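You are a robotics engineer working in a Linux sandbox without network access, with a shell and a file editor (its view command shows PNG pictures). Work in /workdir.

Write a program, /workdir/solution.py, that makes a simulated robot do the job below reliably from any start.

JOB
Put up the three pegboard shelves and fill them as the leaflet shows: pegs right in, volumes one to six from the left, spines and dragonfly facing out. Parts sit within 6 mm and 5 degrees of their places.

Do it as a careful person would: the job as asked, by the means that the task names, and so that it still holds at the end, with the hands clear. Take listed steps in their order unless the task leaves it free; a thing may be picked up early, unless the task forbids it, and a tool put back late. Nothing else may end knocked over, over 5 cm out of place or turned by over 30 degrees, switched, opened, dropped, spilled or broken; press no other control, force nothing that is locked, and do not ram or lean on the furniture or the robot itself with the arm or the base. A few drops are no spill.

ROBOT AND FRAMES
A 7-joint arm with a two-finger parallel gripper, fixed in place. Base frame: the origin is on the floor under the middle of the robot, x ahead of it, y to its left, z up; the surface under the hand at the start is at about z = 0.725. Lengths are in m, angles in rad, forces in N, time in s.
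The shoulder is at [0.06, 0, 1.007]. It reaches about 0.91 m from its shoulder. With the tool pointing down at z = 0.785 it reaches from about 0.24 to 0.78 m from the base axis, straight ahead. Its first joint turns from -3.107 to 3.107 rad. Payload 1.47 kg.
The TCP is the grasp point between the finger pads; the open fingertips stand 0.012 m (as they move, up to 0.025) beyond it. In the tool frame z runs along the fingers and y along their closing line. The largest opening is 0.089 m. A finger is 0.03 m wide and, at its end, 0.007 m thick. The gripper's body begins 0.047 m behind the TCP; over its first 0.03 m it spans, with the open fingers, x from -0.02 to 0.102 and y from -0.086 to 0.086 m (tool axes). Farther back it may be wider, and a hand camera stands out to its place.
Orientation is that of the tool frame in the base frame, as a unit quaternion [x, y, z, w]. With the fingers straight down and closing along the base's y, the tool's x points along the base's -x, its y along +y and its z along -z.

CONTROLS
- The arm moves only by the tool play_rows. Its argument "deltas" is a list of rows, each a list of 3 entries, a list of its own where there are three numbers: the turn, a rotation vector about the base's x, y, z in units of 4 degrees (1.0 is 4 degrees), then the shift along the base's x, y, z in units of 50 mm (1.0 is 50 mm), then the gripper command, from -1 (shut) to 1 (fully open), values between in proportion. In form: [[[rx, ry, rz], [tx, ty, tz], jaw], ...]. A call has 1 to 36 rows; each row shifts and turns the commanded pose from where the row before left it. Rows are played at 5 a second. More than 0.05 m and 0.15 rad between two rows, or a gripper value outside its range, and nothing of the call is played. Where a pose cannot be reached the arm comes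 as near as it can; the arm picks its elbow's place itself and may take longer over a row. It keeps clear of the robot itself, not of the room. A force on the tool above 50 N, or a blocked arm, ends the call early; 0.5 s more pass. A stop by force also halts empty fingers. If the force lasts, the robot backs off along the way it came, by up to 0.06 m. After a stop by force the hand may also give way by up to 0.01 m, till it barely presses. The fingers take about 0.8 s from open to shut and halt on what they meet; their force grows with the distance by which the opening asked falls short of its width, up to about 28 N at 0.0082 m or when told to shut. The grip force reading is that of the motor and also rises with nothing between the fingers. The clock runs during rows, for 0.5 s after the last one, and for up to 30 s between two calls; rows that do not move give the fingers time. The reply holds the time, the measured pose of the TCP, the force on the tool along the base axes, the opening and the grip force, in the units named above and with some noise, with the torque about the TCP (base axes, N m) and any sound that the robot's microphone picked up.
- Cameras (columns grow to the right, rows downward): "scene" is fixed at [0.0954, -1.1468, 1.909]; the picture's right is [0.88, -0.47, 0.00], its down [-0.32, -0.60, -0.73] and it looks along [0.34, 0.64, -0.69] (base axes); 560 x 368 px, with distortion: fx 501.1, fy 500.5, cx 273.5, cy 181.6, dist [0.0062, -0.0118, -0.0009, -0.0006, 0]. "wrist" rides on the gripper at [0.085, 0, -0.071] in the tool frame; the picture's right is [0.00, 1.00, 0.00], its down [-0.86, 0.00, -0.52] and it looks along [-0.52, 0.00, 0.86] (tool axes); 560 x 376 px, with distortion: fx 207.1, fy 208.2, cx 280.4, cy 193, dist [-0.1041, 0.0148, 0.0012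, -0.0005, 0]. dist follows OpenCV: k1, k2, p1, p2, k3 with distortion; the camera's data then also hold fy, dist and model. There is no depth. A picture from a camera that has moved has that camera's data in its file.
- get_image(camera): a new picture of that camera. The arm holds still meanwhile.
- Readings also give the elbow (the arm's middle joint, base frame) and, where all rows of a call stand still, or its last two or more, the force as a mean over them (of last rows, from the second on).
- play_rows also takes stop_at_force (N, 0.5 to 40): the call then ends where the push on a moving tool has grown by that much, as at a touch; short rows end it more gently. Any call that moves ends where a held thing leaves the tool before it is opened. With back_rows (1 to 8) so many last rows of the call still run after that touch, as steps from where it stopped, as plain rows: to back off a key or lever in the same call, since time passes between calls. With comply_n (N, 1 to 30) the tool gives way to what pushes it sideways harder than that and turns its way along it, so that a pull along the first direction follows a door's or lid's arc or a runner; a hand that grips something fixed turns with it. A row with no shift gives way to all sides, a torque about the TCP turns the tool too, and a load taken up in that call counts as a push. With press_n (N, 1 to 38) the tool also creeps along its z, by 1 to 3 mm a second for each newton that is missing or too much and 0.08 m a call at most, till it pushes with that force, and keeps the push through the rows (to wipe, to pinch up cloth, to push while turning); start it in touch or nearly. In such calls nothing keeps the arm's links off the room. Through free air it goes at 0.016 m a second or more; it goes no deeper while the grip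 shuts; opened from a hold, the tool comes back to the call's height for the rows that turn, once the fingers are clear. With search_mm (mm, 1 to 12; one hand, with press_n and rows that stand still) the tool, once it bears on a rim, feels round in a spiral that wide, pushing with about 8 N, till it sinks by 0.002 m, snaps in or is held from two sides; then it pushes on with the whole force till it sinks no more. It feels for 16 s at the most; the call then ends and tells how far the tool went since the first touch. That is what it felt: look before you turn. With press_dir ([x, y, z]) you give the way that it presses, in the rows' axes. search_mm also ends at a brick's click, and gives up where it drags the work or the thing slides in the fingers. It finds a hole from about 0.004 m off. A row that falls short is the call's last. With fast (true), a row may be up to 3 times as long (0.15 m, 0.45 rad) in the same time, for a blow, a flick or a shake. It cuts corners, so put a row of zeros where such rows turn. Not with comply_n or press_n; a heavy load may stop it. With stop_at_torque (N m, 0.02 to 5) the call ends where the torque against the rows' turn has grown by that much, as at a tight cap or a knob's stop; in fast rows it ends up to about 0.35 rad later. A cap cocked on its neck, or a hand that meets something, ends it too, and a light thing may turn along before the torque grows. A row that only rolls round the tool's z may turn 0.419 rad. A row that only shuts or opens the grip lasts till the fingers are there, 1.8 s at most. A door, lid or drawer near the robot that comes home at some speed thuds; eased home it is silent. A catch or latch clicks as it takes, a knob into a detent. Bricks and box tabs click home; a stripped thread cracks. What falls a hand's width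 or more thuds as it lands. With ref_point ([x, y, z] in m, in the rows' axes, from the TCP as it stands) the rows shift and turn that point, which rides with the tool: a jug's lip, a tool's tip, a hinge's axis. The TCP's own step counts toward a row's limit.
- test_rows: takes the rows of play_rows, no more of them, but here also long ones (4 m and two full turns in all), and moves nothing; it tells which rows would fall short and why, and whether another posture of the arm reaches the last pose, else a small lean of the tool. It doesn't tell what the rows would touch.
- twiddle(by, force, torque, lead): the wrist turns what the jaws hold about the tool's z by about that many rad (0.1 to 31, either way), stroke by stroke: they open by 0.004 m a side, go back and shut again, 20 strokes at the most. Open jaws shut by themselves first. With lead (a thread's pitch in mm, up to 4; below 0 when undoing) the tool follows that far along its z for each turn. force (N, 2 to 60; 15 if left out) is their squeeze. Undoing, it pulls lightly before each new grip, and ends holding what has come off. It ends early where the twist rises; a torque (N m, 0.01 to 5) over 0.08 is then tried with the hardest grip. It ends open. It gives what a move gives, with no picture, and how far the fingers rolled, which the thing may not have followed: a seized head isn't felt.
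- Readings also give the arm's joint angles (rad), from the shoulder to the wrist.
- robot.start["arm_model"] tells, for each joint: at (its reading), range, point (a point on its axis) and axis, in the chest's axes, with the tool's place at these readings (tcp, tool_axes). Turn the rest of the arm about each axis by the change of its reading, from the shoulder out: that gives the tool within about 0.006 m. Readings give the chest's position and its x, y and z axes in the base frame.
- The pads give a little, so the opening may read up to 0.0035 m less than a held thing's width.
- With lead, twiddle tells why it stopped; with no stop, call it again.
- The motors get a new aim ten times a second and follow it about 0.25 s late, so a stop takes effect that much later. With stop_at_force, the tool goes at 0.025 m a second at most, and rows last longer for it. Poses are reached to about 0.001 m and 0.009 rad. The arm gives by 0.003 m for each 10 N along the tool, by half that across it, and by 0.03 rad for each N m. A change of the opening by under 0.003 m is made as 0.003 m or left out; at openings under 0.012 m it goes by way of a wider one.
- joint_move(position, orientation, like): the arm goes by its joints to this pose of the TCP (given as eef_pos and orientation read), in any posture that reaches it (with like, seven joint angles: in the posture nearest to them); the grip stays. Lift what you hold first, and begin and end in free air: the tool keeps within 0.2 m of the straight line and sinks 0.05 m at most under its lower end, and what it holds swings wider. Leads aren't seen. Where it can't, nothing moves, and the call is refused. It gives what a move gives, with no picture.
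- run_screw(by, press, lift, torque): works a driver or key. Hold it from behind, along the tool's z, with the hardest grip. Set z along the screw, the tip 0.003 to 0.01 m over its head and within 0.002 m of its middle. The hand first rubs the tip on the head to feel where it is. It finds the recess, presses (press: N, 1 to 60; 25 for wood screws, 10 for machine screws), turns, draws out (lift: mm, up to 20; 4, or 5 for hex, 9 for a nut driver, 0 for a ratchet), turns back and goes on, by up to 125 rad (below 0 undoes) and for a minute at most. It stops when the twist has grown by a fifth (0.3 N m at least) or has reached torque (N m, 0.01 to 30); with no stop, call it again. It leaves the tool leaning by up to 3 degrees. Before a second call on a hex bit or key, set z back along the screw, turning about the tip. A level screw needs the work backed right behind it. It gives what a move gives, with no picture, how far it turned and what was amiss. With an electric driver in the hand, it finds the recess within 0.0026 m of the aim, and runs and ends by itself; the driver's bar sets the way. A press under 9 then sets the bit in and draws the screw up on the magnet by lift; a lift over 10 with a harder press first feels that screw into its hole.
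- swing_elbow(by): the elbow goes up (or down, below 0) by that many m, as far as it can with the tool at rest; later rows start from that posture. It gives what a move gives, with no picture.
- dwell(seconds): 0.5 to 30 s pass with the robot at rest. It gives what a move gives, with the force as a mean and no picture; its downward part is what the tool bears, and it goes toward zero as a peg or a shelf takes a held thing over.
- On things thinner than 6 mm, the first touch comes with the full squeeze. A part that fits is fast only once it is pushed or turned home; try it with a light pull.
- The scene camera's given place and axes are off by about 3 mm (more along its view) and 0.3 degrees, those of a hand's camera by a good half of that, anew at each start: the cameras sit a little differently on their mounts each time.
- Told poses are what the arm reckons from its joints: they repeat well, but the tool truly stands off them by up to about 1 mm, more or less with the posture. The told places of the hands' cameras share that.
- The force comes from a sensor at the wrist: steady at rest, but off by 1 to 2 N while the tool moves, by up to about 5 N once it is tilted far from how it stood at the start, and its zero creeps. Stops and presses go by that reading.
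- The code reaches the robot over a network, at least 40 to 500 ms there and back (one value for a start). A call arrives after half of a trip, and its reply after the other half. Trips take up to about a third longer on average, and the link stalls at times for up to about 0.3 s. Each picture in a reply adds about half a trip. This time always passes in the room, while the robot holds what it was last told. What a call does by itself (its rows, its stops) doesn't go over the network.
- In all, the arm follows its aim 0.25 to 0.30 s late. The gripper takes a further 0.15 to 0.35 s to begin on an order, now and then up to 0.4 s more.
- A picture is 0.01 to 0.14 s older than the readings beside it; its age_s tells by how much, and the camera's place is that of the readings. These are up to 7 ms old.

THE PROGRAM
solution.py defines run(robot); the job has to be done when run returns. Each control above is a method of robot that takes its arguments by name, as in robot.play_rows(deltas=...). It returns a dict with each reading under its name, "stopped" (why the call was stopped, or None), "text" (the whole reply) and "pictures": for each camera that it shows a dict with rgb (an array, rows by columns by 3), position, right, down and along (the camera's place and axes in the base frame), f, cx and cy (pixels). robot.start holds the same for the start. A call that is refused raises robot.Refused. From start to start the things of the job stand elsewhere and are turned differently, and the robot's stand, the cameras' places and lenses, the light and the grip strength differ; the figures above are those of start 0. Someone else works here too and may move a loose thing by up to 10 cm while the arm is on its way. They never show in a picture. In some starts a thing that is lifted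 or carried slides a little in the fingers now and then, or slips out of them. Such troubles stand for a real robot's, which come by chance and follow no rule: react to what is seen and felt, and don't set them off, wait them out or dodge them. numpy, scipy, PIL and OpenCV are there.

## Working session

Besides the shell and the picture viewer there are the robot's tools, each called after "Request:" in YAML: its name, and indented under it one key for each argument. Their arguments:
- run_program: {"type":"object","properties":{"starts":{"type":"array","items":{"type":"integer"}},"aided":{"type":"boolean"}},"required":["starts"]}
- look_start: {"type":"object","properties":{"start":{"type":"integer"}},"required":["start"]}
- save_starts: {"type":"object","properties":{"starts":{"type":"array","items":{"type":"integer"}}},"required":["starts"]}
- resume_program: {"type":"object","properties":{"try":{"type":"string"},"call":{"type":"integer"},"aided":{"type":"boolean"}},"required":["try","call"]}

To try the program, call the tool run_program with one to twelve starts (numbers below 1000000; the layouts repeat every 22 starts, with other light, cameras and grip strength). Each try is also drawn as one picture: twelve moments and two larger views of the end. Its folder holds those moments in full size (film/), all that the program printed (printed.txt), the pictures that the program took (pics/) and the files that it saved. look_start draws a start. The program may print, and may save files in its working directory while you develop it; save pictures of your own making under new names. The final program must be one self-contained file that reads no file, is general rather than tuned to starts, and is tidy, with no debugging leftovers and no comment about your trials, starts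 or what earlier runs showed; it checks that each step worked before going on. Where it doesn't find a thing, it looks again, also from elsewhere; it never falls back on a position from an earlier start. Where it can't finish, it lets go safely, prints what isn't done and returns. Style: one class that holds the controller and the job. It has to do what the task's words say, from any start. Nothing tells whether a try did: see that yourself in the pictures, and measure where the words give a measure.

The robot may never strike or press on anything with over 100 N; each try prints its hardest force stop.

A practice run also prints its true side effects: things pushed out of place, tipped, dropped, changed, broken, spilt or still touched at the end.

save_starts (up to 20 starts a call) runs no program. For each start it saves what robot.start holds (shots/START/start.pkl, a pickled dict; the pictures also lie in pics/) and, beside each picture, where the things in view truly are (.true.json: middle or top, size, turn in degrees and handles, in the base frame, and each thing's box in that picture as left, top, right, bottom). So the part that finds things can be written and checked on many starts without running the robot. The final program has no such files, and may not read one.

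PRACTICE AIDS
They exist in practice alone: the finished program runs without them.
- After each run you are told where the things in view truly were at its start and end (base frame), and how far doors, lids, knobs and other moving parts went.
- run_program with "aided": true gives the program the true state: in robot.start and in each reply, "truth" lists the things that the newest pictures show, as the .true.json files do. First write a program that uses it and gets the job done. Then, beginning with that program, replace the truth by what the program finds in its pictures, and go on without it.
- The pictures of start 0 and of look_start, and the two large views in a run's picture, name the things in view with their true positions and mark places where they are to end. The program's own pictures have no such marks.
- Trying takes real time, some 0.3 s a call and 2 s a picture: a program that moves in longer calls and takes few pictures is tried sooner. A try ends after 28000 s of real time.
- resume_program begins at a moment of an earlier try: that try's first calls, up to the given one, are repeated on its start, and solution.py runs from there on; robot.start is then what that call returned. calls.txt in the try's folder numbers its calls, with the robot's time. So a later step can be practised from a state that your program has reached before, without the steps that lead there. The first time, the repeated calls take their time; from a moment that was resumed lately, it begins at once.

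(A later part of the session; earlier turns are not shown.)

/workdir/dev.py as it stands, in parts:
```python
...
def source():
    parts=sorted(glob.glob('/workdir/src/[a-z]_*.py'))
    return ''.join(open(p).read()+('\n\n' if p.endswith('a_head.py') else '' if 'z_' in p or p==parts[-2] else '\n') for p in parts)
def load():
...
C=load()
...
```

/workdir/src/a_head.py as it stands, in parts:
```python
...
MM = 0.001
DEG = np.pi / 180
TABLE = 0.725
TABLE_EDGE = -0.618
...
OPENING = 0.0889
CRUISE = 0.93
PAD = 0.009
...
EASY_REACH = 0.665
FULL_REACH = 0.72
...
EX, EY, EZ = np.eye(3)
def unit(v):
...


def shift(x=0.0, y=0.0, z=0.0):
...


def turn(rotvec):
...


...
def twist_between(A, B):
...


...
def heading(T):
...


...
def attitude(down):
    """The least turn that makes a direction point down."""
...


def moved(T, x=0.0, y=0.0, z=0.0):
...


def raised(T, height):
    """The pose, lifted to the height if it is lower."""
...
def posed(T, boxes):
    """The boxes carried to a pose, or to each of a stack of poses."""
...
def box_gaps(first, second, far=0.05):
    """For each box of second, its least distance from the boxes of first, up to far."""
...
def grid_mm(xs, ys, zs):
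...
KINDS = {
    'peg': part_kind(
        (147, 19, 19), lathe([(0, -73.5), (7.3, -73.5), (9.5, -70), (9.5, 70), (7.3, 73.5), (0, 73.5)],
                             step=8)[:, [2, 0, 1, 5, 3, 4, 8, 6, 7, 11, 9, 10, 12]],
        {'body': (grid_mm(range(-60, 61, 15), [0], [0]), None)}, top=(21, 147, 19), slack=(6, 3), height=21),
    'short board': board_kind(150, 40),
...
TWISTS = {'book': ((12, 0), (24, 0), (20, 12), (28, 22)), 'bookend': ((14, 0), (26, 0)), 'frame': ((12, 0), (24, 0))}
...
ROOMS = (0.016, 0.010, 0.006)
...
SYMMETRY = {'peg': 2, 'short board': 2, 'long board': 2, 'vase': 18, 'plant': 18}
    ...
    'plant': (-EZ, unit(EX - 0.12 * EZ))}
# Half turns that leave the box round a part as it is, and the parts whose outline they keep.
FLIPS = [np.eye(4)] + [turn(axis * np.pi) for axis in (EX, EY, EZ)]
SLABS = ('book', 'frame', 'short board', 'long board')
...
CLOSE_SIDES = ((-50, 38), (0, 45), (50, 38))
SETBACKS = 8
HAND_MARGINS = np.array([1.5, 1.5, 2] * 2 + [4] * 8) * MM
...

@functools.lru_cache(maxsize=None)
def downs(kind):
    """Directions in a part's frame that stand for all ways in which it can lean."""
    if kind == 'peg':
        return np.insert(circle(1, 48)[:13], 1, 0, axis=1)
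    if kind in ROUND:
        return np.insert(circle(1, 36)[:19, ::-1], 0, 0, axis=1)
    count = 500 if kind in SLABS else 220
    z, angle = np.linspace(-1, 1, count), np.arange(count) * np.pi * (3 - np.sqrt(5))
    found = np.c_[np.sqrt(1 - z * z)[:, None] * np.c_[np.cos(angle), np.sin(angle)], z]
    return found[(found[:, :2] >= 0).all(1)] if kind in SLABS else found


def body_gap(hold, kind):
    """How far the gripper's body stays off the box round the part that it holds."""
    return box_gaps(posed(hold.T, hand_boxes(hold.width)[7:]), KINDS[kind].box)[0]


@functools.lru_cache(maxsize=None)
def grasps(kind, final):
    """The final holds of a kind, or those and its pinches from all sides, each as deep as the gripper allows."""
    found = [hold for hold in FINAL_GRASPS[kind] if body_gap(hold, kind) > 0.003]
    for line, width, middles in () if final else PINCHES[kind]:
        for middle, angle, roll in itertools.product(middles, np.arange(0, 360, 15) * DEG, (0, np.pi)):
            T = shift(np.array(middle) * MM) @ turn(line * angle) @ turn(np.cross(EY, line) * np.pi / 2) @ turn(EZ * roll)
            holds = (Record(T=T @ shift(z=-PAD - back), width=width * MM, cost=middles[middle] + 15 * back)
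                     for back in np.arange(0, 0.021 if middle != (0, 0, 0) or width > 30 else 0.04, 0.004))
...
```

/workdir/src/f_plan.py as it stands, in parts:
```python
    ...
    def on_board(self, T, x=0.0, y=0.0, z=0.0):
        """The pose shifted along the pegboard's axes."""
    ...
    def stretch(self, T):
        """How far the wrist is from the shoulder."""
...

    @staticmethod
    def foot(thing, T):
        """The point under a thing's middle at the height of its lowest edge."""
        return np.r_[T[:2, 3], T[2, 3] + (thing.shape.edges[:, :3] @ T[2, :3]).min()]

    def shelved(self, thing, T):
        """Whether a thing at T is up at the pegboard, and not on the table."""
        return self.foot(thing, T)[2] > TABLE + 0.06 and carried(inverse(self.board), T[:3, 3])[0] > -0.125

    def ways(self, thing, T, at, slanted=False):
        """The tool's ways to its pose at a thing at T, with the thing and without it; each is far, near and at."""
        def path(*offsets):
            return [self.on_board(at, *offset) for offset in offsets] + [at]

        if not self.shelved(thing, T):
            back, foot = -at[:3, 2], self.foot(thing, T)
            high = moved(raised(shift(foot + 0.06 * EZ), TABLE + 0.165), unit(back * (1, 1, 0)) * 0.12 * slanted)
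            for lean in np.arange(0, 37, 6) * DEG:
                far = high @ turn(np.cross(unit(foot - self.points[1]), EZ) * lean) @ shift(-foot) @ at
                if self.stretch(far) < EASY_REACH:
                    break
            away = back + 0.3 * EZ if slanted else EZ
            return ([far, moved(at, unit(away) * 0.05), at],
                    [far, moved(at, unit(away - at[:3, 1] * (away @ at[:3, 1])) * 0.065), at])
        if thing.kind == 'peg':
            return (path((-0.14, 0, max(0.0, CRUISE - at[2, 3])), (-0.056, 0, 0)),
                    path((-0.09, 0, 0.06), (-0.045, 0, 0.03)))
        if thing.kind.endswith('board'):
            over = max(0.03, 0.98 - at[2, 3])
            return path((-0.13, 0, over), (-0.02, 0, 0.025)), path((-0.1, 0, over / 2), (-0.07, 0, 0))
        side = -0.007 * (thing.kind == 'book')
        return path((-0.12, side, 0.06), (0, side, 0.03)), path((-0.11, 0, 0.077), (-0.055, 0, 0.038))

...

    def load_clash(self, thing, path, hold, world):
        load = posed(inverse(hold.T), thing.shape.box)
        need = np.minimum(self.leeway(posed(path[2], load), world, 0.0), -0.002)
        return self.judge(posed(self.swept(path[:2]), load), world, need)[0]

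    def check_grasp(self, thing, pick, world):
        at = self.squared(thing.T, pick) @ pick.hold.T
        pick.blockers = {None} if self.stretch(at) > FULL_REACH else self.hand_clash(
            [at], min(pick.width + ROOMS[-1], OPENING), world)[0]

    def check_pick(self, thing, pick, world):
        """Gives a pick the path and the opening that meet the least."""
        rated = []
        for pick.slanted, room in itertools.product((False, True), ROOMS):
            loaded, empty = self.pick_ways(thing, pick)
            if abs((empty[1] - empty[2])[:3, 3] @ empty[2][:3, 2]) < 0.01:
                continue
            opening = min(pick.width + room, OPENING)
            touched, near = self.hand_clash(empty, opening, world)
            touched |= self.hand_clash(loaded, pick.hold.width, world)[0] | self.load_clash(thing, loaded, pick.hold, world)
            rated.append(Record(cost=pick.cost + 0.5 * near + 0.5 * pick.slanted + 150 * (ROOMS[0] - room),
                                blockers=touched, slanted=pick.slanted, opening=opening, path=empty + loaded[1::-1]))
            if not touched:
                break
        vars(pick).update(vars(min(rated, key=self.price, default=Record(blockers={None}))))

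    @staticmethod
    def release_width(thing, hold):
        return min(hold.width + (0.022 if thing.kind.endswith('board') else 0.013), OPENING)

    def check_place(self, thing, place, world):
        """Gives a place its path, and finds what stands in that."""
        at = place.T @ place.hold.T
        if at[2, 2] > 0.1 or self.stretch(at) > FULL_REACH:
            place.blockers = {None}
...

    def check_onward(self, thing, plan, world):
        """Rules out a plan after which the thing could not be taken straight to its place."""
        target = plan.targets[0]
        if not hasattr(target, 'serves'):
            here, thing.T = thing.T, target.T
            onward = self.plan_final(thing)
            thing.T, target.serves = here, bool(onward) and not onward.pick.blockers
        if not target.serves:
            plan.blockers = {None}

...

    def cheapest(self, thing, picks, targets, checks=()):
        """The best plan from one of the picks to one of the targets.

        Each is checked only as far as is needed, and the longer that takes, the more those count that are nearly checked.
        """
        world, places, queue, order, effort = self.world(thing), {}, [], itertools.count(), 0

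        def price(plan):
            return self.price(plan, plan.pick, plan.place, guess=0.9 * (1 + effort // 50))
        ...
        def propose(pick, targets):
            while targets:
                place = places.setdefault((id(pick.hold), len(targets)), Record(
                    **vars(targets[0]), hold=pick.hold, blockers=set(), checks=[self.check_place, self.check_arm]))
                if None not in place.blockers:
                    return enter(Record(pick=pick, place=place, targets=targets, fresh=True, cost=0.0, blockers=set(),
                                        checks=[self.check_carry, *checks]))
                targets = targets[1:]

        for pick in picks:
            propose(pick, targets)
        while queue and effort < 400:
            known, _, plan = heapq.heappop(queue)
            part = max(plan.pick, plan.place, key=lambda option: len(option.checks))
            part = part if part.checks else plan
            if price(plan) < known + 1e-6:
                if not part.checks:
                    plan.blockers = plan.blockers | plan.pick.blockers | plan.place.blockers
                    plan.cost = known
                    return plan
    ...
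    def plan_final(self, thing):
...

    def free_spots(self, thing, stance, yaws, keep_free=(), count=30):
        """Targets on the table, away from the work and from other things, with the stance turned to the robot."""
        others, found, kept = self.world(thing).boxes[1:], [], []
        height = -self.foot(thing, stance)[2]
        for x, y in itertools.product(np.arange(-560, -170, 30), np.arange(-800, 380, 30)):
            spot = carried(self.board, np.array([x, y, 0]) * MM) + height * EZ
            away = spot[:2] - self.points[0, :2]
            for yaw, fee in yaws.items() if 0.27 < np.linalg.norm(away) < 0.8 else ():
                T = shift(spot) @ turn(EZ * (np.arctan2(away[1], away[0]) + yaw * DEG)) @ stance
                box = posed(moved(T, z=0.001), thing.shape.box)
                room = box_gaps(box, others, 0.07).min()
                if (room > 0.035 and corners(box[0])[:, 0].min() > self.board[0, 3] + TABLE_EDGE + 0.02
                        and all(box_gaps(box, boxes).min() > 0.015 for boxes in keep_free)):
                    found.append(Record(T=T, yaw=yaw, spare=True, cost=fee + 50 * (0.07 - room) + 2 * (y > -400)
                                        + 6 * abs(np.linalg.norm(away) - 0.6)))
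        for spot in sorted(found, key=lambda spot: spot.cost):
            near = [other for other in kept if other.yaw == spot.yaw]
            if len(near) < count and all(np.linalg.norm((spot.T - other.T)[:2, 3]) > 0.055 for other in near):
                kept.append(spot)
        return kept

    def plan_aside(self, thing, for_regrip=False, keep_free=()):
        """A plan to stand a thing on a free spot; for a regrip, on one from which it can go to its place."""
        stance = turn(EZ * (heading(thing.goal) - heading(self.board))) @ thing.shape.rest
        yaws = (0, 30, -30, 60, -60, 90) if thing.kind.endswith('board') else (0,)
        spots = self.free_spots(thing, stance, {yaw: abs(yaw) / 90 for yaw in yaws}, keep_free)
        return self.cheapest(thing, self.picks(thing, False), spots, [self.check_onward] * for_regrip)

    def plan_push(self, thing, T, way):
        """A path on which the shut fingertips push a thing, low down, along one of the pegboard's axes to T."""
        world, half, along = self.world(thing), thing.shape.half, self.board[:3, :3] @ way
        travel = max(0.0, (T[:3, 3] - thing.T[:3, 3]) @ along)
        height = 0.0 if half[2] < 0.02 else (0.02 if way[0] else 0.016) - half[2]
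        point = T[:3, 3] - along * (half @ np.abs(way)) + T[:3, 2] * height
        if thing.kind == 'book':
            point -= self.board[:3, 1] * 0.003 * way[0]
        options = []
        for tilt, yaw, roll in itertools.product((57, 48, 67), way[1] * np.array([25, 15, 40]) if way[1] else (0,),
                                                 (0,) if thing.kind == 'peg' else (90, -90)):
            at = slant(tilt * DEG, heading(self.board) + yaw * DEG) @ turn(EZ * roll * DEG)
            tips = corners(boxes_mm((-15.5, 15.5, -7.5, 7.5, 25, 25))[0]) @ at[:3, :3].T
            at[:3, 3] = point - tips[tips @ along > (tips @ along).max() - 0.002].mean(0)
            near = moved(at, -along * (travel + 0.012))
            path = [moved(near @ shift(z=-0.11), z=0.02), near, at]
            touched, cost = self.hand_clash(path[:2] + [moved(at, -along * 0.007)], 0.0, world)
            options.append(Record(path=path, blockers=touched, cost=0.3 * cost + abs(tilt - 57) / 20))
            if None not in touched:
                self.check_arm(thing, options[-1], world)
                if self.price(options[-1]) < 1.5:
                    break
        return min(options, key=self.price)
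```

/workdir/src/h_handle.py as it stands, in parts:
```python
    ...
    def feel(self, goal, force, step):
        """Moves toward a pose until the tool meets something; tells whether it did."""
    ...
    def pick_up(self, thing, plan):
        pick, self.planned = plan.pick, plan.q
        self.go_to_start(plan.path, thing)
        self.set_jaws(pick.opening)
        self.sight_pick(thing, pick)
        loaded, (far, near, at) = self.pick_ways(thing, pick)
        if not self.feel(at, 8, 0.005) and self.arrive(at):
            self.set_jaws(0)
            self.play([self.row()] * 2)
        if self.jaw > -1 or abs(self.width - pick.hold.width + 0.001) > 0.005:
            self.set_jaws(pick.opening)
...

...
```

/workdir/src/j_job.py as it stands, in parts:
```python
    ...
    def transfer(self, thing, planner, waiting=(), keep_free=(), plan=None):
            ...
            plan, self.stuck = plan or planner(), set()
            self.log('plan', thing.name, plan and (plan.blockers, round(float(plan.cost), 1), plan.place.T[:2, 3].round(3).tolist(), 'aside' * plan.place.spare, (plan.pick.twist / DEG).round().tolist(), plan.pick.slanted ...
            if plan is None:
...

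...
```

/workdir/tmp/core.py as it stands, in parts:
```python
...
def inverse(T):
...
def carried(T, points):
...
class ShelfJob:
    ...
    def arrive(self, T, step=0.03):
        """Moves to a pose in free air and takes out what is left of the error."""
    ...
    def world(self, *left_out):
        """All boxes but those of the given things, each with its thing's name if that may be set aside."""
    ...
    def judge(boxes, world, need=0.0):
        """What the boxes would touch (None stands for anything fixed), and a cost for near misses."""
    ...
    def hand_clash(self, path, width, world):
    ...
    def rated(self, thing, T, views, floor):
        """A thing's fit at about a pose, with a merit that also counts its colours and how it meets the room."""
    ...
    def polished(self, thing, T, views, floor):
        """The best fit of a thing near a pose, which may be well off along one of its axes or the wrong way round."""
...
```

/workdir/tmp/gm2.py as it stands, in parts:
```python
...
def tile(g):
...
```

View /workdir/tmp/m.png

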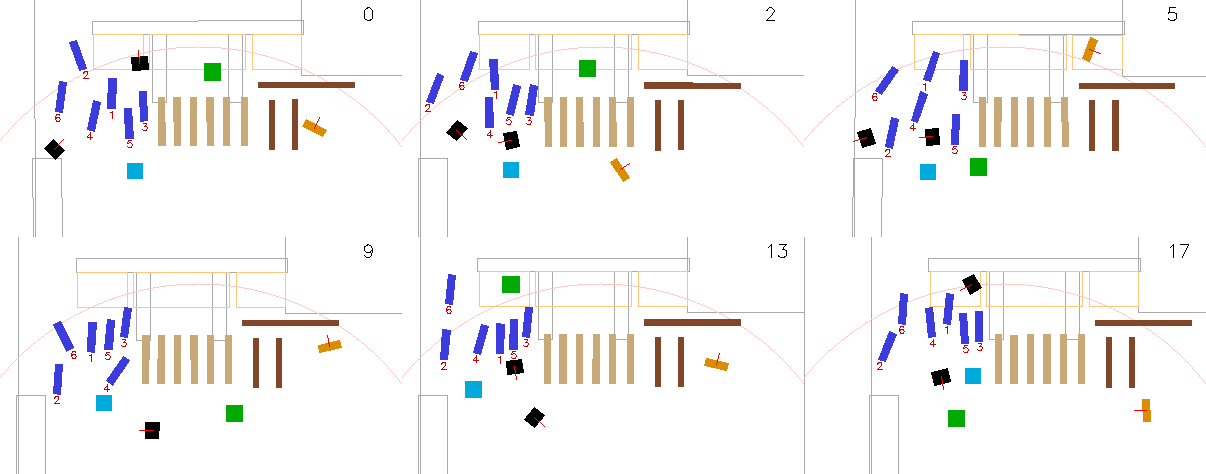

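```bash
cd /workdir && cat mk_seeks.py && cat t_seek2.py | head -40 && ls tmp/*.pkl
```

```text
from mk_carries import *
out=[]
for run in sorted(sum((glob.glob(f'runs/{p}_start*') for p in sys.argv[1:]),[])):
    S=states(run); ts,fs=pictures(run); TR=truths(run); tt=np.array([t[0] for t in TR])
    starts=[float(l.split()[0]) for l in open(run+'/log.txt') if ' SEEK ' in l]
    for t,label,st in S:
        if not label.startswith('sought'): continue
        t0=max(s for s in starts if s<=t); ks=[k for k in range(len(tt)) if t0<tt[k]<=t+0.01]
        th=[x for x in st['things'] if x.name==label[7:]][0]
        tr={}
        for k in ks:
            for x in TR[k][2] or []:
                if WORD.get(th.kind,th.kind) in x['name'] and (th.kind!='book' or x['name'].startswith(['blue','green','red','cream','teal','brown'][int(th.name[-1])-1])): tr[tuple(np.round(x['centre'],2))]=x
        tr=[x for x in tr.values() if all(o.T is None or np.linalg.norm(o.T[:3,3]-x['centre'])>0.012 for o in st['things'])]
        tr.sort(key=lambda x:np.linalg.norm(x['centre'][:2]-th.last[:2,3]))
        for o in st['things']: o.shape=None
        out.append(dict(run=run,t=t,name=th.name,state=st,files=[fs[k] for k in ks],truth=tr))
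        dy=st['board'][1,3]
        print(len(out)-1,run[5:],th.name,len(ks),'from',(th.last[:3,3]-(0,dy,.725)).round(2),[((np.array(x['centre'])-(0,dy,.725)).round(3).tolist(),x.get('tilt')) for x in tr[:1]],len(tr))
pickle.dump(out,open('tmp/seeks.pkl','wb'))
from t_seek import *
F={}
for k in (0,1): F.update(pickle.load(open(f'tmp/seekfits{k}.pkl','rb')))
mode=sys.argv[1]; rows=[]; out={}
for n in range(len(CASES)):
    c,j,th,vs=setup(n); floor=C.shift(*th.last[:2,3],C.TABLE)
    if mode=='p':
        if th.kind not in C.SLABS or n in (19,30): continue
        tr=[np.array(x['centre']) for x in c['truth']]
        f=min(F[n][:4],key=lambda f:np.linalg.norm(f['T'][:3,3]-tr[0])>0.02) if tr else F[n][0]
        t0=time.process_time(); g=j.polished(th,f['T'],vs,floor); out[n]=g.T
        scr=j.world(th).boxes[1:]
        ev=[(j.fit(th.shape.edges,g.T@fl,vs,scr,j.flat_moves(0.001,0),scales=(1.,)).score,j.print_evidence(th,g.T@fl,vs,scr)) for fl in C.FLIPS]
        print(n,th.name,'%.2f>%.2f'%(f['merit'],g.merit),tr and round(np.linalg.norm(g.T[:3,3]-tr[0])*1000),' '.join('%.2f/%.1f'%e for e in ev),round(time.process_time()-t0))
    elif c['run'][5:8]!='019':
        for t in j.things:
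            if t.T is not None and np.linalg.norm(t.T[:3,3]-floor[:3,3])<0.3:
                f=j.refit(t,vs); rows.append((round(float(f.score),2),round(f.count),n,t.name,t.placed,round(np.linalg.norm((f.T-t.T)[:3,3])*1000,1)))
if mode=='p': pickle.dump(out,open('tmp/polished.pkl','wb'))
else:
    rows=[r for r in rows if r[1]>150]; print(len(rows),np.percentile([r[0] for r in rows],[5,25,50,75])); print(sorted(rows)[:10]); print([r for r in rows if r[5]>3])
tmp/carries.pkl
tmp/eps.pkl
tmp/grips.pkl
tmp/layouts.pkl
tmp/leaf.pkl
tmp/polished.pkl
tmp/seekfits0.pkl
tmp/seekfits1.pkl
tmp/seekfits8.pkl
tmp/seeks.pkl
tmp/track0.pkl
tmp/track1.pkl
```

```bash
cd /workdir && cat > t_stat.py <<'E'
from dev import *
S=pickle.load(open('tmp/seeks.pkl','rb')); P=pickle.load(open('tmp/polished.pkl','rb'))
for n,c in enumerate(S):
    B=c['state']['board']; th=[t for t in c['state']['things'] if t.name==c['name']][0]
    if n in P:
        T=C.inverse(B)@P[n]; print(n,c['run'][5:8],c['name'][:8],'from',(C.carried(C.inverse(B),th.last[:3,3])*1000).round().astype(int).tolist(),'at',(T[:3,3]*1000).round().astype(int).tolist(),'up',T[2,:3].round(2).tolist(),'len yaw',round(np.degrees(np.arctan2(T[1,2],T[0,2]))))
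    else: print(n,c['run'][5:8],c['name'][:8],[((C.carried(C.inverse(B),np.array(x['centre']))*1000).round().astype(int).tolist(),x.get('tilt')) for x in c['truth'][:1]])
E
timeout 100 python t_stat.py | sed 's/, / /g' | cut -c1-120
```

```text
0 019 volume 3 from [-320 -439 65] at [-331 -427 65] up [0.0 -0.0 1.0] len yaw 129
1 019 peg 6 [([-79 -211 10] 90)]
2 019 peg 1 [([-120 278 10] 90)]
3 019 peg 2 [([-90 197 10] 90)]
4 019 peg 3 [([-108 118 14] 90)]
5 019 peg 4 [([-108 -122 14] 90)]
6 019 peg 5 [([-263 -90 21] 90)]
7 019 peg 6 [([-186 -118 13] 90)]
8 019 long boa from [-159 -328 218] at [-245 -447 8] up [0.0 -0.0 1.0] len yaw -33
9 019 left boa from [-194 -75 227] at [-98 -169 25] up [0.12 -0.11 0.99] len yaw 89
10 019 right bo from [-230 -280 243] at [-162 -262 36] up [0.01 0.01 1.0] len yaw -113
11 019 left boo []
12 019 volume 1 from [-383 -468 65] at [-433 -503 21] up [0.01 0.98 0.18] len yaw -147
13 019 volume 3 from [-469 -539 65] at [-536 -577 30] up [-0.02 -1.0 -0.03] len yaw -145
14 019 volume 4 from [-572 -602 65] at [-616 -621 11] up [-0.0 1.0 0.0] len yaw -146
15 019 volume 5 from [-310 -429 65] at [-369 -496 33] up [0.0 0.98 0.18] len yaw -146
16 019 volume 6 from [-175 123 229] at [-74 125 49] up [-1.0 0.01 0.01] len yaw 1
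17 019 right bo [([-102 48 30] 75)]
18 019 plant []
19 019 frame []
20 019 vase []
21 019 volume 1 from [-177 269 65] at [-178 268 65] up [0.0 -0.0 1.0] len yaw 131
22 019 volume 5 from [-226 212 65] at [-227 212 65] up [-0.0 0.0 1.0] len yaw -23
23 019 left boo []
24 019 volume 2 from [-86 28 195] at [-195 -35 24] up [-0.04 0.98 0.18] len yaw -170
25 019 volume 3 from [-123 5 215] at [-198 78 30] up [-0.0 -0.98 0.22] len yaw -174
26 019 volume 4 from [-539 -611 232] at [-561 -576 65] up [-0.0 -0.0 1.0] len yaw -25
27 019 volume 6 from [-289 64 428] at [-323 136 29] up [0.0 -0.97 -0.26] len yaw 72
28 019 right bo [([-321 237 40] 0)]
29 019 plant []
30 019 frame []
31 019 vase []
32 019 frame from [-373 -364 210] at [-277 -354 11] up [-1.0 -0.0 0.0] len yaw 7
33 019 peg 1 [([-161 176 12] 88)]
34 019 peg 2 [([-130 205 21] 80)]
35 019 peg 3 [([-194 181 12] 88)]
36 019 peg 4 [([-149 -83 13] 88)]
37 019 peg 5 [([-227 -65 22] 86)]
38 019 peg 6 [([-116 -358 10] 90)]
39 019 long boa from [-532 -643 217] at [-530 -646 53] up [-1.0 -0.0 -0.0] len yaw -161
40 023 frame from [-184 110 298] at [-248 -49 25] up [0.96 0.09 -0.26] len yaw 163
41 023 volume 6 from [-559 -621 232] at [-598 -509 45] up [1.0 -0.0 0.0] len yaw 109
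42 023 left boa from [-265 -225 58] at [-240 -225 57] up [-1.0 -0.07 0.0] len yaw -90
43 023 volume 6 from [-200 111 260] at [-79 167 45] up [-1.0 -0.0 -0.0] len yaw 1
44 023 right bo []
45 024 plant []
46 024 volume 4 from [-237 287 271] at [-244 287 65] up [-0.0 -0.0 1.0] len yaw 2
47 024 right bo []
48 024 frame from [-500 -440 209] at [-568 -533 11] up [-1.0 -0.0 0.0] len yaw -152
49 024 vase []
50 024 plant []
51 024 left boo []
52 024 volume 3 from [-206 5 228] at [-192 75 23] up [-0.19 -0.98 0.0] len yaw 86
53 024 frame from [-38 271 227] at [-101 198 34] up [0.0 1.0 -0.0] len yaw 92
```

```bash
cd /workdir
python - <<'E'
import re
def sub(f,a,b,n=1):
    s=open('src/'+f).read(); assert s.count(a)>=1,(f,a); assert n!=1 or s.count(a)==1,(f,a,s.count(a)); open('src/'+f,'w').write(s.replace(a,b))
sub('a_head.py','''# Half turns that leave''','''# The stances by way of which a fallen part is stood up, by their cost.
STOPOVERS = {'book': {9: (EX, -EX), 18: (EZ,)}, 'frame': {9: (EX, EY, -EY), 18: (EZ, -EX)}, 'bookend': {9: (-EY, EX, -EX)}}
# The top edges of the pegboard's feet, against which a lying slab can be tipped up; x points over the foot.
KERBS = [shift(-0.16, y * MM, 0.008) @ turn(EZ * yaw * DEG) for y, yaw in ((135, -90), (95, 90), (-95, -90), (-135, 90))]
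# Half turns that leave''')
sub('a_head.py','SETBACKS = 8','SETBACKS = 30')
s=open('src/a_head.py').read()
s+='''

@functools.lru_cache(maxsize=None)
def scoops(kind):
    """The ways to take a lying slab by a free rim: one finger goes under the rim and lifts it before the two shut.

    up: the face that lies uppermost. entry: the tool's pose at the rim. lean: how the slab is moved by the lifting.
    """
    half, found = KINDS[kind].half, []
    thick, axes = 2 * half.min(), np.vstack([np.eye(3), -np.eye(3)])
    for up, into, aside, overlap, roll in itertools.product(axes, axes, (0, -0.025, 0.025), (0.024, 0.016, 0.01), (1, -1)):
        if 2 * half @ np.abs(up) > thick or up @ into:
            continue
        across, hinge = np.cross(up, into), (into - up) * half
        rim = (-into - up) * half + across * aside
        T = shift(rim + up * thick / 2 + into * (overlap - 0.024))
        T[:3, :3] = np.c_[across * roll, up * roll, into]
        hold = Record(T=T, width=thick)
        for angle in np.arange(0, 41, 10) * DEG:
            lean = shift(hinge) @ turn(across * angle) @ shift(-hinge)
            width = overlap * np.tan(angle) + thick / np.cos(angle)
            entry = moved(lean @ T, rim - carried(lean, rim) + lean[:3, :3] @ up * (width - thick) / 2)
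            found.append(Record(hold=hold, up=up, entry=entry, lean=lean, width=width,
                                cost=0.06 / overlap - 2 + 40 * abs(aside) + angle))
    return found
'''
open('src/a_head.py','w').write(s)

# ---- planning
s=open('src/f_plan.py').read()
a=s.index('    def ways('); b=s.index('    def load_clash(')
s=s[:a]+'''    def ways(self, thing, T, at, style='straight'):
        """The tool's ways to its pose at a thing at T, with the thing and without it; each is far, near and at."""
        def path(*offsets):
            return [self.on_board(at, *offset) for offset in offsets] + [at]

        def along_pads(way):
            return moved(at, unit(way - at[:3, 1] * (way @ at[:3, 1])) * 0.066)

        back, out = -at[:3, 2], -self.board[:3, 0]
        if not self.shelved(thing, T):
            foot = self.foot(thing, T)
            aside, lift = {'straight': (0 * EZ, 0.05 * EZ), 'drawn out': (0.14 * out, 0.11 * out + 0.02 * EZ),
                           'slanted': (0.12 * unit(back * (1, 1, 0)), 0.05 * unit(back + 0.3 * EZ))}[style]
            high = moved(raised(shift(foot + 0.06 * EZ), TABLE + 0.165), aside)
            for lean in np.arange(0, 37, 6) * DEG:
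                far = high @ turn(np.cross(unit(foot - self.points[1]), EZ) * lean) @ shift(-foot) @ at
                if self.stretch(far) < EASY_REACH:
                    break
            return [far, moved(at, lift), at], [far, along_pads(back if style == 'drawn out' else lift), at]
        if thing.kind == 'peg':
            return (path((-0.14, 0, max(0.0, CRUISE - at[2, 3])), (-0.056, 0, 0)),
                    path((-0.09, 0, 0.06), (-0.045, 0, 0.03)))
        if thing.kind.endswith('board'):
            over = max(0.03, 0.98 - at[2, 3])
            return path((-0.13, 0, over), (-0.02, 0, 0.025)), path((-0.1, 0, over / 2), (-0.07, 0, 0))
        side = -0.007 * (thing.kind == 'book' and abs(at[2, 1]) < 0.1)
        return (path((-0.12, side, 0.06), (0, side, 0.03)),
                [self.on_board(at, -0.11, 0, 0.077), along_pads(out + 0.7 * EZ), at])

    @staticmethod
    def squared(T, pick):
        """Where a thing at T will stand once the fingers have shut on it."""
        return T @ pick.lean

    def pick_ways(self, thing, pick):
        T = self.squared(thing.T, pick)
        return (self.ways(thing, T, T @ pick.hold.T, pick.style)[0],
                self.ways(thing, T, thing.T @ pick.entry, pick.style)[1])

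    def new_pick(self, hold, lean, entry, width, cost):
        return Record(hold=hold, lean=lean, entry=entry, width=width, cost=cost, blockers=set(),
                      checks=[self.check_grasp, self.check_pick, self.check_arm])

    def pinches(self, thing, final):
        """The holds within reach on a thing as it stands, each with the turn that suits the thing to it and a cost."""
        count, T = SYMMETRY.get(thing.kind, 1), thing.T
        floor = self.foot(thing, T)[2] if self.shelved(thing, T) and thing.kind != 'peg' else TABLE
        for hold, k in itertools.product(grasps(thing.kind, final), range(count)):
            flip = turn(EZ * 2 * np.pi * k / count)
            at, cost = T @ flip @ hold.T, hold.cost
            level = abs(at[2, 1]) < 0.5
            sunk = max(0.0, floor + 0.003 - (at[2, 3] + 0.024 * at[2, 2] - 0.0155 * abs(at[2, 0]))) * level
            if at[2, 2] > 0.1 or sunk > (0.012 if final else 0.016) or self.stretch(at) > FULL_REACH + 0.04:
                continue
            if not final:
                cost += 0.8 * (1 + at[2, 2]) * level + 10 * np.linalg.norm(carried(at, PAD * EZ)[:2] - T[:2, 3])
            for more in (0, 0.009) if level and not final and T[2, 2] < 0.99 else (0,):
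                lifted = inverse(T @ flip) @ moved(at, z=sunk + more)
                if not more or (np.abs(carried(lifted, 0.011 * EZ)) < thing.shape.half).all():
                    yield Record(T=lifted, width=hold.width) if sunk + more else hold, flip, cost + 50 * sunk + 120 * more

    def picks(self, thing, final):
        """The ways to take a thing that are within reach, not yet checked for room."""
        T, found = thing.T, []
        twists = [np.multiply(twist, way * DEG) for twist in TWISTS.get(thing.kind, ()) for way in (1, -1)]
        for hold, flip, cost in self.pinches(thing, final):
            at = T @ flip @ hold.T
            found.append(self.new_pick(hold, flip, flip @ hold.T, hold.width, cost))
            pad, ahead = shift(carried(at, PAD * EZ)), np.cross(at[:3, 1], EZ)
            for yaw, tip in twists if np.abs(T[2, :3]).max() > 0.99 and abs(at[2, 1]) < 0.1 else ():
                lean = (inverse(T) @ pad @ turn(EZ * yaw) @ turn(ahead * np.sign(ahead @ T[:3, 3]) * tip)
                        @ inverse(pad) @ T @ flip)
                found.append(self.new_pick(hold, lean, lean @ hold.T, hold.width + 0.05 * np.hypot(yaw, tip),
                                           cost + 1 + 7 * abs(yaw) + 20 * abs(tip)))
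        for scoop in scoops(thing.kind) if thing.kind in SLABS and not final else ():
            if T[2, :3] @ scoop.up > 0.7 and (T @ scoop.entry)[2, 2] < 0.1:
                found.append(self.new_pick(scoop.hold, scoop.lean, scoop.entry, scoop.width, scoop.cost))
        return found

'''+s[b:]
s=s.replace('''        return self.judge(posed(self.swept(path[:2]), load), world, need)[0]''','''        far_off = np.linalg.norm((path[1] - path[2])[:3, 3]) > 0.08
        return self.judge(posed(self.swept(path[:2 + far_off]), load), world, need)[0]''')
s=s.replace('''        at = self.squared(thing.T, pick) @ pick.hold.T
        pick.blockers''','''        at = thing.T @ pick.entry
        pick.blockers''')
a=s.index('        rated = []\n        for pick.slanted'); b=s.index('    @staticmethod\n    def release_width')
s=s[:a]+'''        rated = []
        for (fee, pick.style), room in itertools.product(self.styles(thing), ROOMS):
            loaded, empty = self.pick_ways(thing, pick)
            if abs((empty[1] - empty[2])[:3, 3] @ empty[2][:3, 2]) < 0.01:
                continue
            opening = min(pick.width + room, OPENING)
            touched, near = self.hand_clash(empty + loaded[2:], opening, world)
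            touched |= self.hand_clash(loaded, pick.hold.width, world)[0] | self.load_clash(thing, loaded, pick.hold, world)
            rated.append(Record(cost=pick.cost + 0.5 * near + fee + 150 * (ROOMS[0] - room), blockers=touched,
                                style=pick.style, opening=opening, path=empty + loaded[::-1]))
            if not touched:
                break
        vars(pick).update(vars(min(rated, key=self.price, default=Record(blockers={None}))))

    def styles(self, thing):
        """The ways in which a thing may be lifted, with their fees."""
        if self.shelved(thing, thing.T):
            return [(0, 'straight')]
        close = carried(inverse(self.board), thing.T[:3, 3])[0] > -0.2
        return [(0, 'straight'), (0.5, 'slanted')] + [(2, 'drawn out')] * int(close)

'''+s[b:]
s=s.replace('''        target = plan.targets[0]
        if not hasattr(target, 'serves'):
            here, thing.T = thing.T, target.T
            onward = self.plan_final(thing)
            thing.T, target.serves = here, bool(onward) and not onward.pick.blockers
''','''        target = plan.targets[0]
        if not hasattr(target, 'serves'):
            onward = self.imagining(thing, target.T, self.plan_final)
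            target.serves = bool(onward) and not onward.pick.blockers
''')
s=s.replace('''    def check_onward(''','''    @staticmethod
    def imagining(thing, T, planner):
        """What a planner makes of a thing at another pose."""
        here, thing.T = thing.T, T
        plan, thing.T = planner(thing), here
        return plan

    def check_onward(''')
s=s.replace('''    def cheapest(self''','''    def suiting(self, hold, targets):
        """The targets at which a hold has the tool point down, and hardly back toward the robot."""
        at = np.array([target.T for target in targets]).reshape(-1, 4, 4) @ hold.T
        outward = (at[:, :2, 2] * unit(at[:, :2, 3] - self.points[0, :2])).sum(1)
        return list(itertools.compress(targets, (at[:, 2, 2] < 0.1) & (outward > -0.55)))

    def cheapest(self''')
s=s.replace('''        for pick in picks:
            propose(pick, targets)
''','''        suited = {key: self.suiting(hold, targets) for key, hold in {id(pick.hold): pick.hold for pick in picks}.items()}
        for pick in picks:
            propose(pick, suited[id(pick.hold)])
''')
a=s.index('    def free_spots('); b=s.index('    def plan_push(')
s=s[:a]+'''    def free_spots(self, thing, stance, yaws, keep_free=(), count=30):
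        """Targets on the table, away from the work, its edge and other things, with the stance turned to the robot."""
        places = grid_mm(np.arange(-560, -170, 30), np.arange(-800, 380, 30), [-self.foot(thing, stance)[2] / MM])
        spots = carried(self.board, places)
        away = spots[:, :2] - self.points[0, :2]
        reach, others, found = np.linalg.norm(away, axis=1), self.world(thing).boxes[1:], []
        for yaw, fee in yaws.items():
            poses = np.tile(stance, (len(spots), 1, 1))
            bearings = np.arctan2(away[:, 1], away[:, 0]) + yaw * DEG
            poses[:, :3, :3] = Rotation.from_rotvec(np.outer(bearings, EZ)).as_matrix() @ stance[:3, :3]
            poses[:, :3, 3] = spots
            boxes = posed(shift(z=0.001) @ poses, thing.shape.box)[:, 0]
            room = box_gaps(others, boxes, 0.07)
            inside = places[:, 0] - np.abs(self.board[:3, 0] @ poses[:, :3, :3]) @ thing.shape.half - TABLE_EDGE
            fine = (0.27 < reach) & (reach < 0.8) & (room > 0.035) & (inside > 0.02)
            for swept in keep_free:
                fine &= box_gaps(swept, boxes, 0.02) > 0.015
            costs = (fee + 50 * (0.07 - room) + 2 * (places[:, 1] > -0.4) + 6 * np.abs(reach - 0.6)
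                     + 25 * np.maximum(0.12 - inside, 0))
            kept = []
            for k in np.nonzero(fine)[0][np.argsort(costs[fine])]:
                if len(kept) < count and np.linalg.norm(spots[kept] - spots[k], axis=1).min(initial=1) > 0.055:
                    kept.append(k)
            found += [Record(T=poses[k], spare=True, cost=costs[k]) for k in kept]
        return sorted(found, key=lambda spot: spot.cost)

    def spare_targets(self, thing, keep_free=()):
        """Lists of free spots with their fees: upright and turned to the robot, turned otherwise, in other stances."""
        upright = turn(EZ * (heading(thing.goal) - heading(self.board))) @ thing.shape.rest
        facing = (0, 30, -30, 60, -60, 90) if thing.kind.endswith('board') else (0,)
        yield 0, self.free_spots(thing, upright, {yaw: abs(yaw) / 90 for yaw in facing}, keep_free)
        yaws = {yaw: abs(yaw) / 180 for yaw in range(-135, 181, 45)}
        yield 5, self.free_spots(thing, upright, yaws, keep_free, 5)
        for fee, stances in STOPOVERS.get(thing.kind, {}).items():
            spots = [spot for down in stances for spot in self.free_spots(thing, attitude(down), yaws, keep_free, 4)]
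            yield fee, sorted(spots, key=lambda spot: spot.cost)

    def plan_aside(self, thing, for_regrip=False, keep_free=()):
        """A plan to stand a thing on a free spot; for a regrip, on one from which it can go on toward its place."""
        best, picks = None, self.picks(thing, False)
        for fee, spots in self.spare_targets(thing, keep_free):
            if best and best.cost < fee + 14:
                break
            picks = [pick for pick in picks if None not in pick.blockers]
            plan = self.cheapest(thing, picks, spots, [self.check_onward] * (for_regrip and not fee))
            if plan and not (best and best.cost < plan.cost + fee):
                best, plan.cost = plan, plan.cost + fee
        return best

'''+s[b:]
open('src/f_plan.py','w').write(s)
sub('h_handle.py','''        loaded, (far, near, at) = self.pick_ways(thing, pick)
        if not self.feel(at, 8, 0.005) and self.arrive(at):''','''        loaded, (far, near, entry) = self.pick_ways(thing, pick)
        at = loaded[2]
        if not self.feel(entry, 8, 0.005) and self.arrive(entry) and self.arrive(at, 0.006):''')
sub('j_job.py',"(plan.pick.twist / DEG).round().tolist(), plan.pick.slanted,","(twist_between(np.eye(4), plan.pick.lean)[3:] / DEG).round().tolist(), plan.pick.style, plan.place.T[2, :3].round().tolist(),")
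E
grep -n "slanted\|\.twist\|\.flip\|free_spots\|\.yaw\b" src/*.py | cut -c1-150
```

```text
src/f_plan.py:32:                           'slanted': (0.12 * unit(back * (1, 1, 0)), 0.05 * unit(back + 0.3 * EZ))}[style]
src/f_plan.py:131:        return [(0, 'straight'), (0.5, 'slanted')] + [(2, 'drawn out')] * int(close)
src/f_plan.py:258:    def free_spots(self, thing, stance, yaws, keep_free=(), count=30):
src/f_plan.py:288:        yield 0, self.free_spots(thing, upright, {yaw: abs(yaw) / 90 for yaw in facing}, keep_free)
src/f_plan.py:290:        yield 5, self.free_spots(thing, upright, yaws, keep_free, 5)
src/f_plan.py:292:            spots = [spot for down in stances for spot in self.free_spots(thing, attitude(down), yaws, keep_free, 4)]
src/j_job.py:92:        spots = self.free_spots(thing, stance, {yaw: abs(yaw) / 90 for yaw in range(-150, 181, 30)}, count=6)
```

```bash
cd /workdir && cat src/f_plan.py | sed -n 20,135p
```

```text
    def ways(self, thing, T, at, style='straight'):
        """The tool's ways to its pose at a thing at T, with the thing and without it; each is far, near and at."""
        def path(*offsets):
            return [self.on_board(at, *offset) for offset in offsets] + [at]

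        def along_pads(way):
            return moved(at, unit(way - at[:3, 1] * (way @ at[:3, 1])) * 0.066)

        back, out = -at[:3, 2], -self.board[:3, 0]
        if not self.shelved(thing, T):
            foot = self.foot(thing, T)
            aside, lift = {'straight': (0 * EZ, 0.05 * EZ), 'drawn out': (0.14 * out, 0.11 * out + 0.02 * EZ),
                           'slanted': (0.12 * unit(back * (1, 1, 0)), 0.05 * unit(back + 0.3 * EZ))}[style]
            high = moved(raised(shift(foot + 0.06 * EZ), TABLE + 0.165), aside)
            for lean in np.arange(0, 37, 6) * DEG:
                far = high @ turn(np.cross(unit(foot - self.points[1]), EZ) * lean) @ shift(-foot) @ at
                if self.stretch(far) < EASY_REACH:
                    break
            return [far, moved(at, lift), at], [far, along_pads(back if style == 'drawn out' else lift), at]
        if thing.kind == 'peg':
            return (path((-0.14, 0, max(0.0, CRUISE - at[2, 3])), (-0.056, 0, 0)),
                    path((-0.09, 0, 0.06), (-0.045, 0, 0.03)))
        if thing.kind.endswith('board'):
            over = max(0.03, 0.98 - at[2, 3])
            return path((-0.13, 0, over), (-0.02, 0, 0.025)), path((-0.1, 0, over / 2), (-0.07, 0, 0))
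        side = -0.007 * (thing.kind == 'book' and abs(at[2, 1]) < 0.1)
        return (path((-0.12, side, 0.06), (0, side, 0.03)),
                [self.on_board(at, -0.11, 0, 0.077), along_pads(out + 0.7 * EZ), at])

    @staticmethod
    def squared(T, pick):
        """Where a thing at T will stand once the fingers have shut on it."""
        return T @ pick.lean

    def pick_ways(self, thing, pick):
        T = self.squared(thing.T, pick)
        return (self.ways(thing, T, T @ pick.hold.T, pick.style)[0],
                self.ways(thing, T, thing.T @ pick.entry, pick.style)[1])

    def new_pick(self, hold, lean, entry, width, cost):
        return Record(hold=hold, lean=lean, entry=entry, width=width, cost=cost, blockers=set(),
                      checks=[self.check_grasp, self.check_pick, self.check_arm])

    def pinches(self, thing, final):
        """The holds within reach on a thing as it stands, each with the turn that suits the thing to it and a cost."""
        count, T = SYMMETRY.get(thing.kind, 1), thing.T
        floor = self.foot(thing, T)[2] if self.shelved(thing, T) and thing.kind != 'peg' else TABLE
        for hold, k in itertools.product(grasps(thing.kind, final), range(count)):
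            flip = turn(EZ * 2 * np.pi * k / count)
            at, cost = T @ flip @ hold.T, hold.cost
            level = abs(at[2, 1]) < 0.5
            sunk = max(0.0, floor + 0.003 - (at[2, 3] + 0.024 * at[2, 2] - 0.0155 * abs(at[2, 0]))) * level
            if at[2, 2] > 0.1 or sunk > (0.012 if final else 0.016) or self.stretch(at) > FULL_REACH + 0.04:
                continue
            if not final:
                cost += 0.8 * (1 + at[2, 2]) * level + 10 * np.linalg.norm(carried(at, PAD * EZ)[:2] - T[:2, 3])
            for more in (0, 0.009) if level and not final and T[2, 2] < 0.99 else (0,):
                lifted = inverse(T @ flip) @ moved(at, z=sunk + more)
                if not more or (np.abs(carried(lifted, 0.011 * EZ)) < thing.shape.half).all():
                    yield Record(T=lifted, width=hold.width) if sunk + more else hold, flip, cost + 50 * sunk + 120 * more

    def picks(self, thing, final):
        """The ways to take a thing that are within reach, not yet checked for room."""
        T, found = thing.T, []
        twists = [np.multiply(twist, way * DEG) for twist in TWISTS.get(thing.kind, ()) for way in (1, -1)]
        for hold, flip, cost in self.pinches(thing, final):
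            at = T @ flip @ hold.T
            found.append(self.new_pick(hold, flip, flip @ hold.T, hold.width, cost))
            pad, ahead = shift(carried(at, PAD * EZ)), np.cross(at[:3, 1], EZ)
            for yaw, tip in twists if np.abs(T[2, :3]).max() > 0.99 and abs(at[2, 1]) < 0.1 else ():
                lean = (inverse(T) @ pad @ turn(EZ * yaw) @ turn(ahead * np.sign(ahead @ T[:3, 3]) * tip)
                        @ inverse(pad) @ T @ flip)
                found.append(self.new_pick(hold, lean, lean @ hold.T, hold.width + 0.05 * np.hypot(yaw, tip),
                                           cost + 1 + 7 * abs(yaw) + 20 * abs(tip)))
        for scoop in scoops(thing.kind) if thing.kind in SLABS and not final else ():
            if T[2, :3] @ scoop.up > 0.7 and (T @ scoop.entry)[2, 2] < 0.1:
                found.append(self.new_pick(scoop.hold, scoop.lean, scoop.entry, scoop.width, scoop.cost))
        return found

    def load_clash(self, thing, path, hold, world):
        load = posed(inverse(hold.T), thing.shape.box)
        need = np.minimum(self.leeway(posed(path[2], load), world, 0.0), -0.002)
        far_off = np.linalg.norm((path[1] - path[2])[:3, 3]) > 0.08
        return self.judge(posed(self.swept(path[:2 + far_off]), load), world, need)[0]

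    def check_grasp(self, thing, pick, world):
        at = thing.T @ pick.entry
        pick.blockers = {None} if self.stretch(at) > FULL_REACH else self.hand_clash(
            [at], min(pick.width + ROOMS[-1], OPENING), world)[0]

    def check_pick(self, thing, pick, world):
        """Gives a pick the path and the opening that meet the least."""
        rated = []
        for (fee, pick.style), room in itertools.product(self.styles(thing), ROOMS):
            loaded, empty = self.pick_ways(thing, pick)
            if abs((empty[1] - empty[2])[:3, 3] @ empty[2][:3, 2]) < 0.01:
                continue
            opening = min(pick.width + room, OPENING)
            touched, near = self.hand_clash(empty + loaded[2:], opening, world)
            touched |= self.hand_clash(loaded, pick.hold.width, world)[0] | self.load_clash(thing, loaded, pick.hold, world)
            rated.append(Record(cost=pick.cost + 0.5 * near + fee + 150 * (ROOMS[0] - room), blockers=touched,
                                style=pick.style, opening=opening, path=empty + loaded[::-1]))
            if not touched:
                break
        vars(pick).update(vars(min(rated, key=self.price, default=Record(blockers={None}))))

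    def styles(self, thing):
        """The ways in which a thing may be lifted, with their fees."""
        if self.shelved(thing, thing.T):
            return [(0, 'straight')]
        close = carried(inverse(self.board), thing.T[:3, 3])[0] > -0.2
        return [(0, 'straight'), (0.5, 'slanted')] + [(2, 'drawn out')] * int(close)

    @staticmethod
    def release_width(thing, hold):
        return min(hold.width + (0.022 if thing.kind.endswith('board') else 0.013), OPENING)
```

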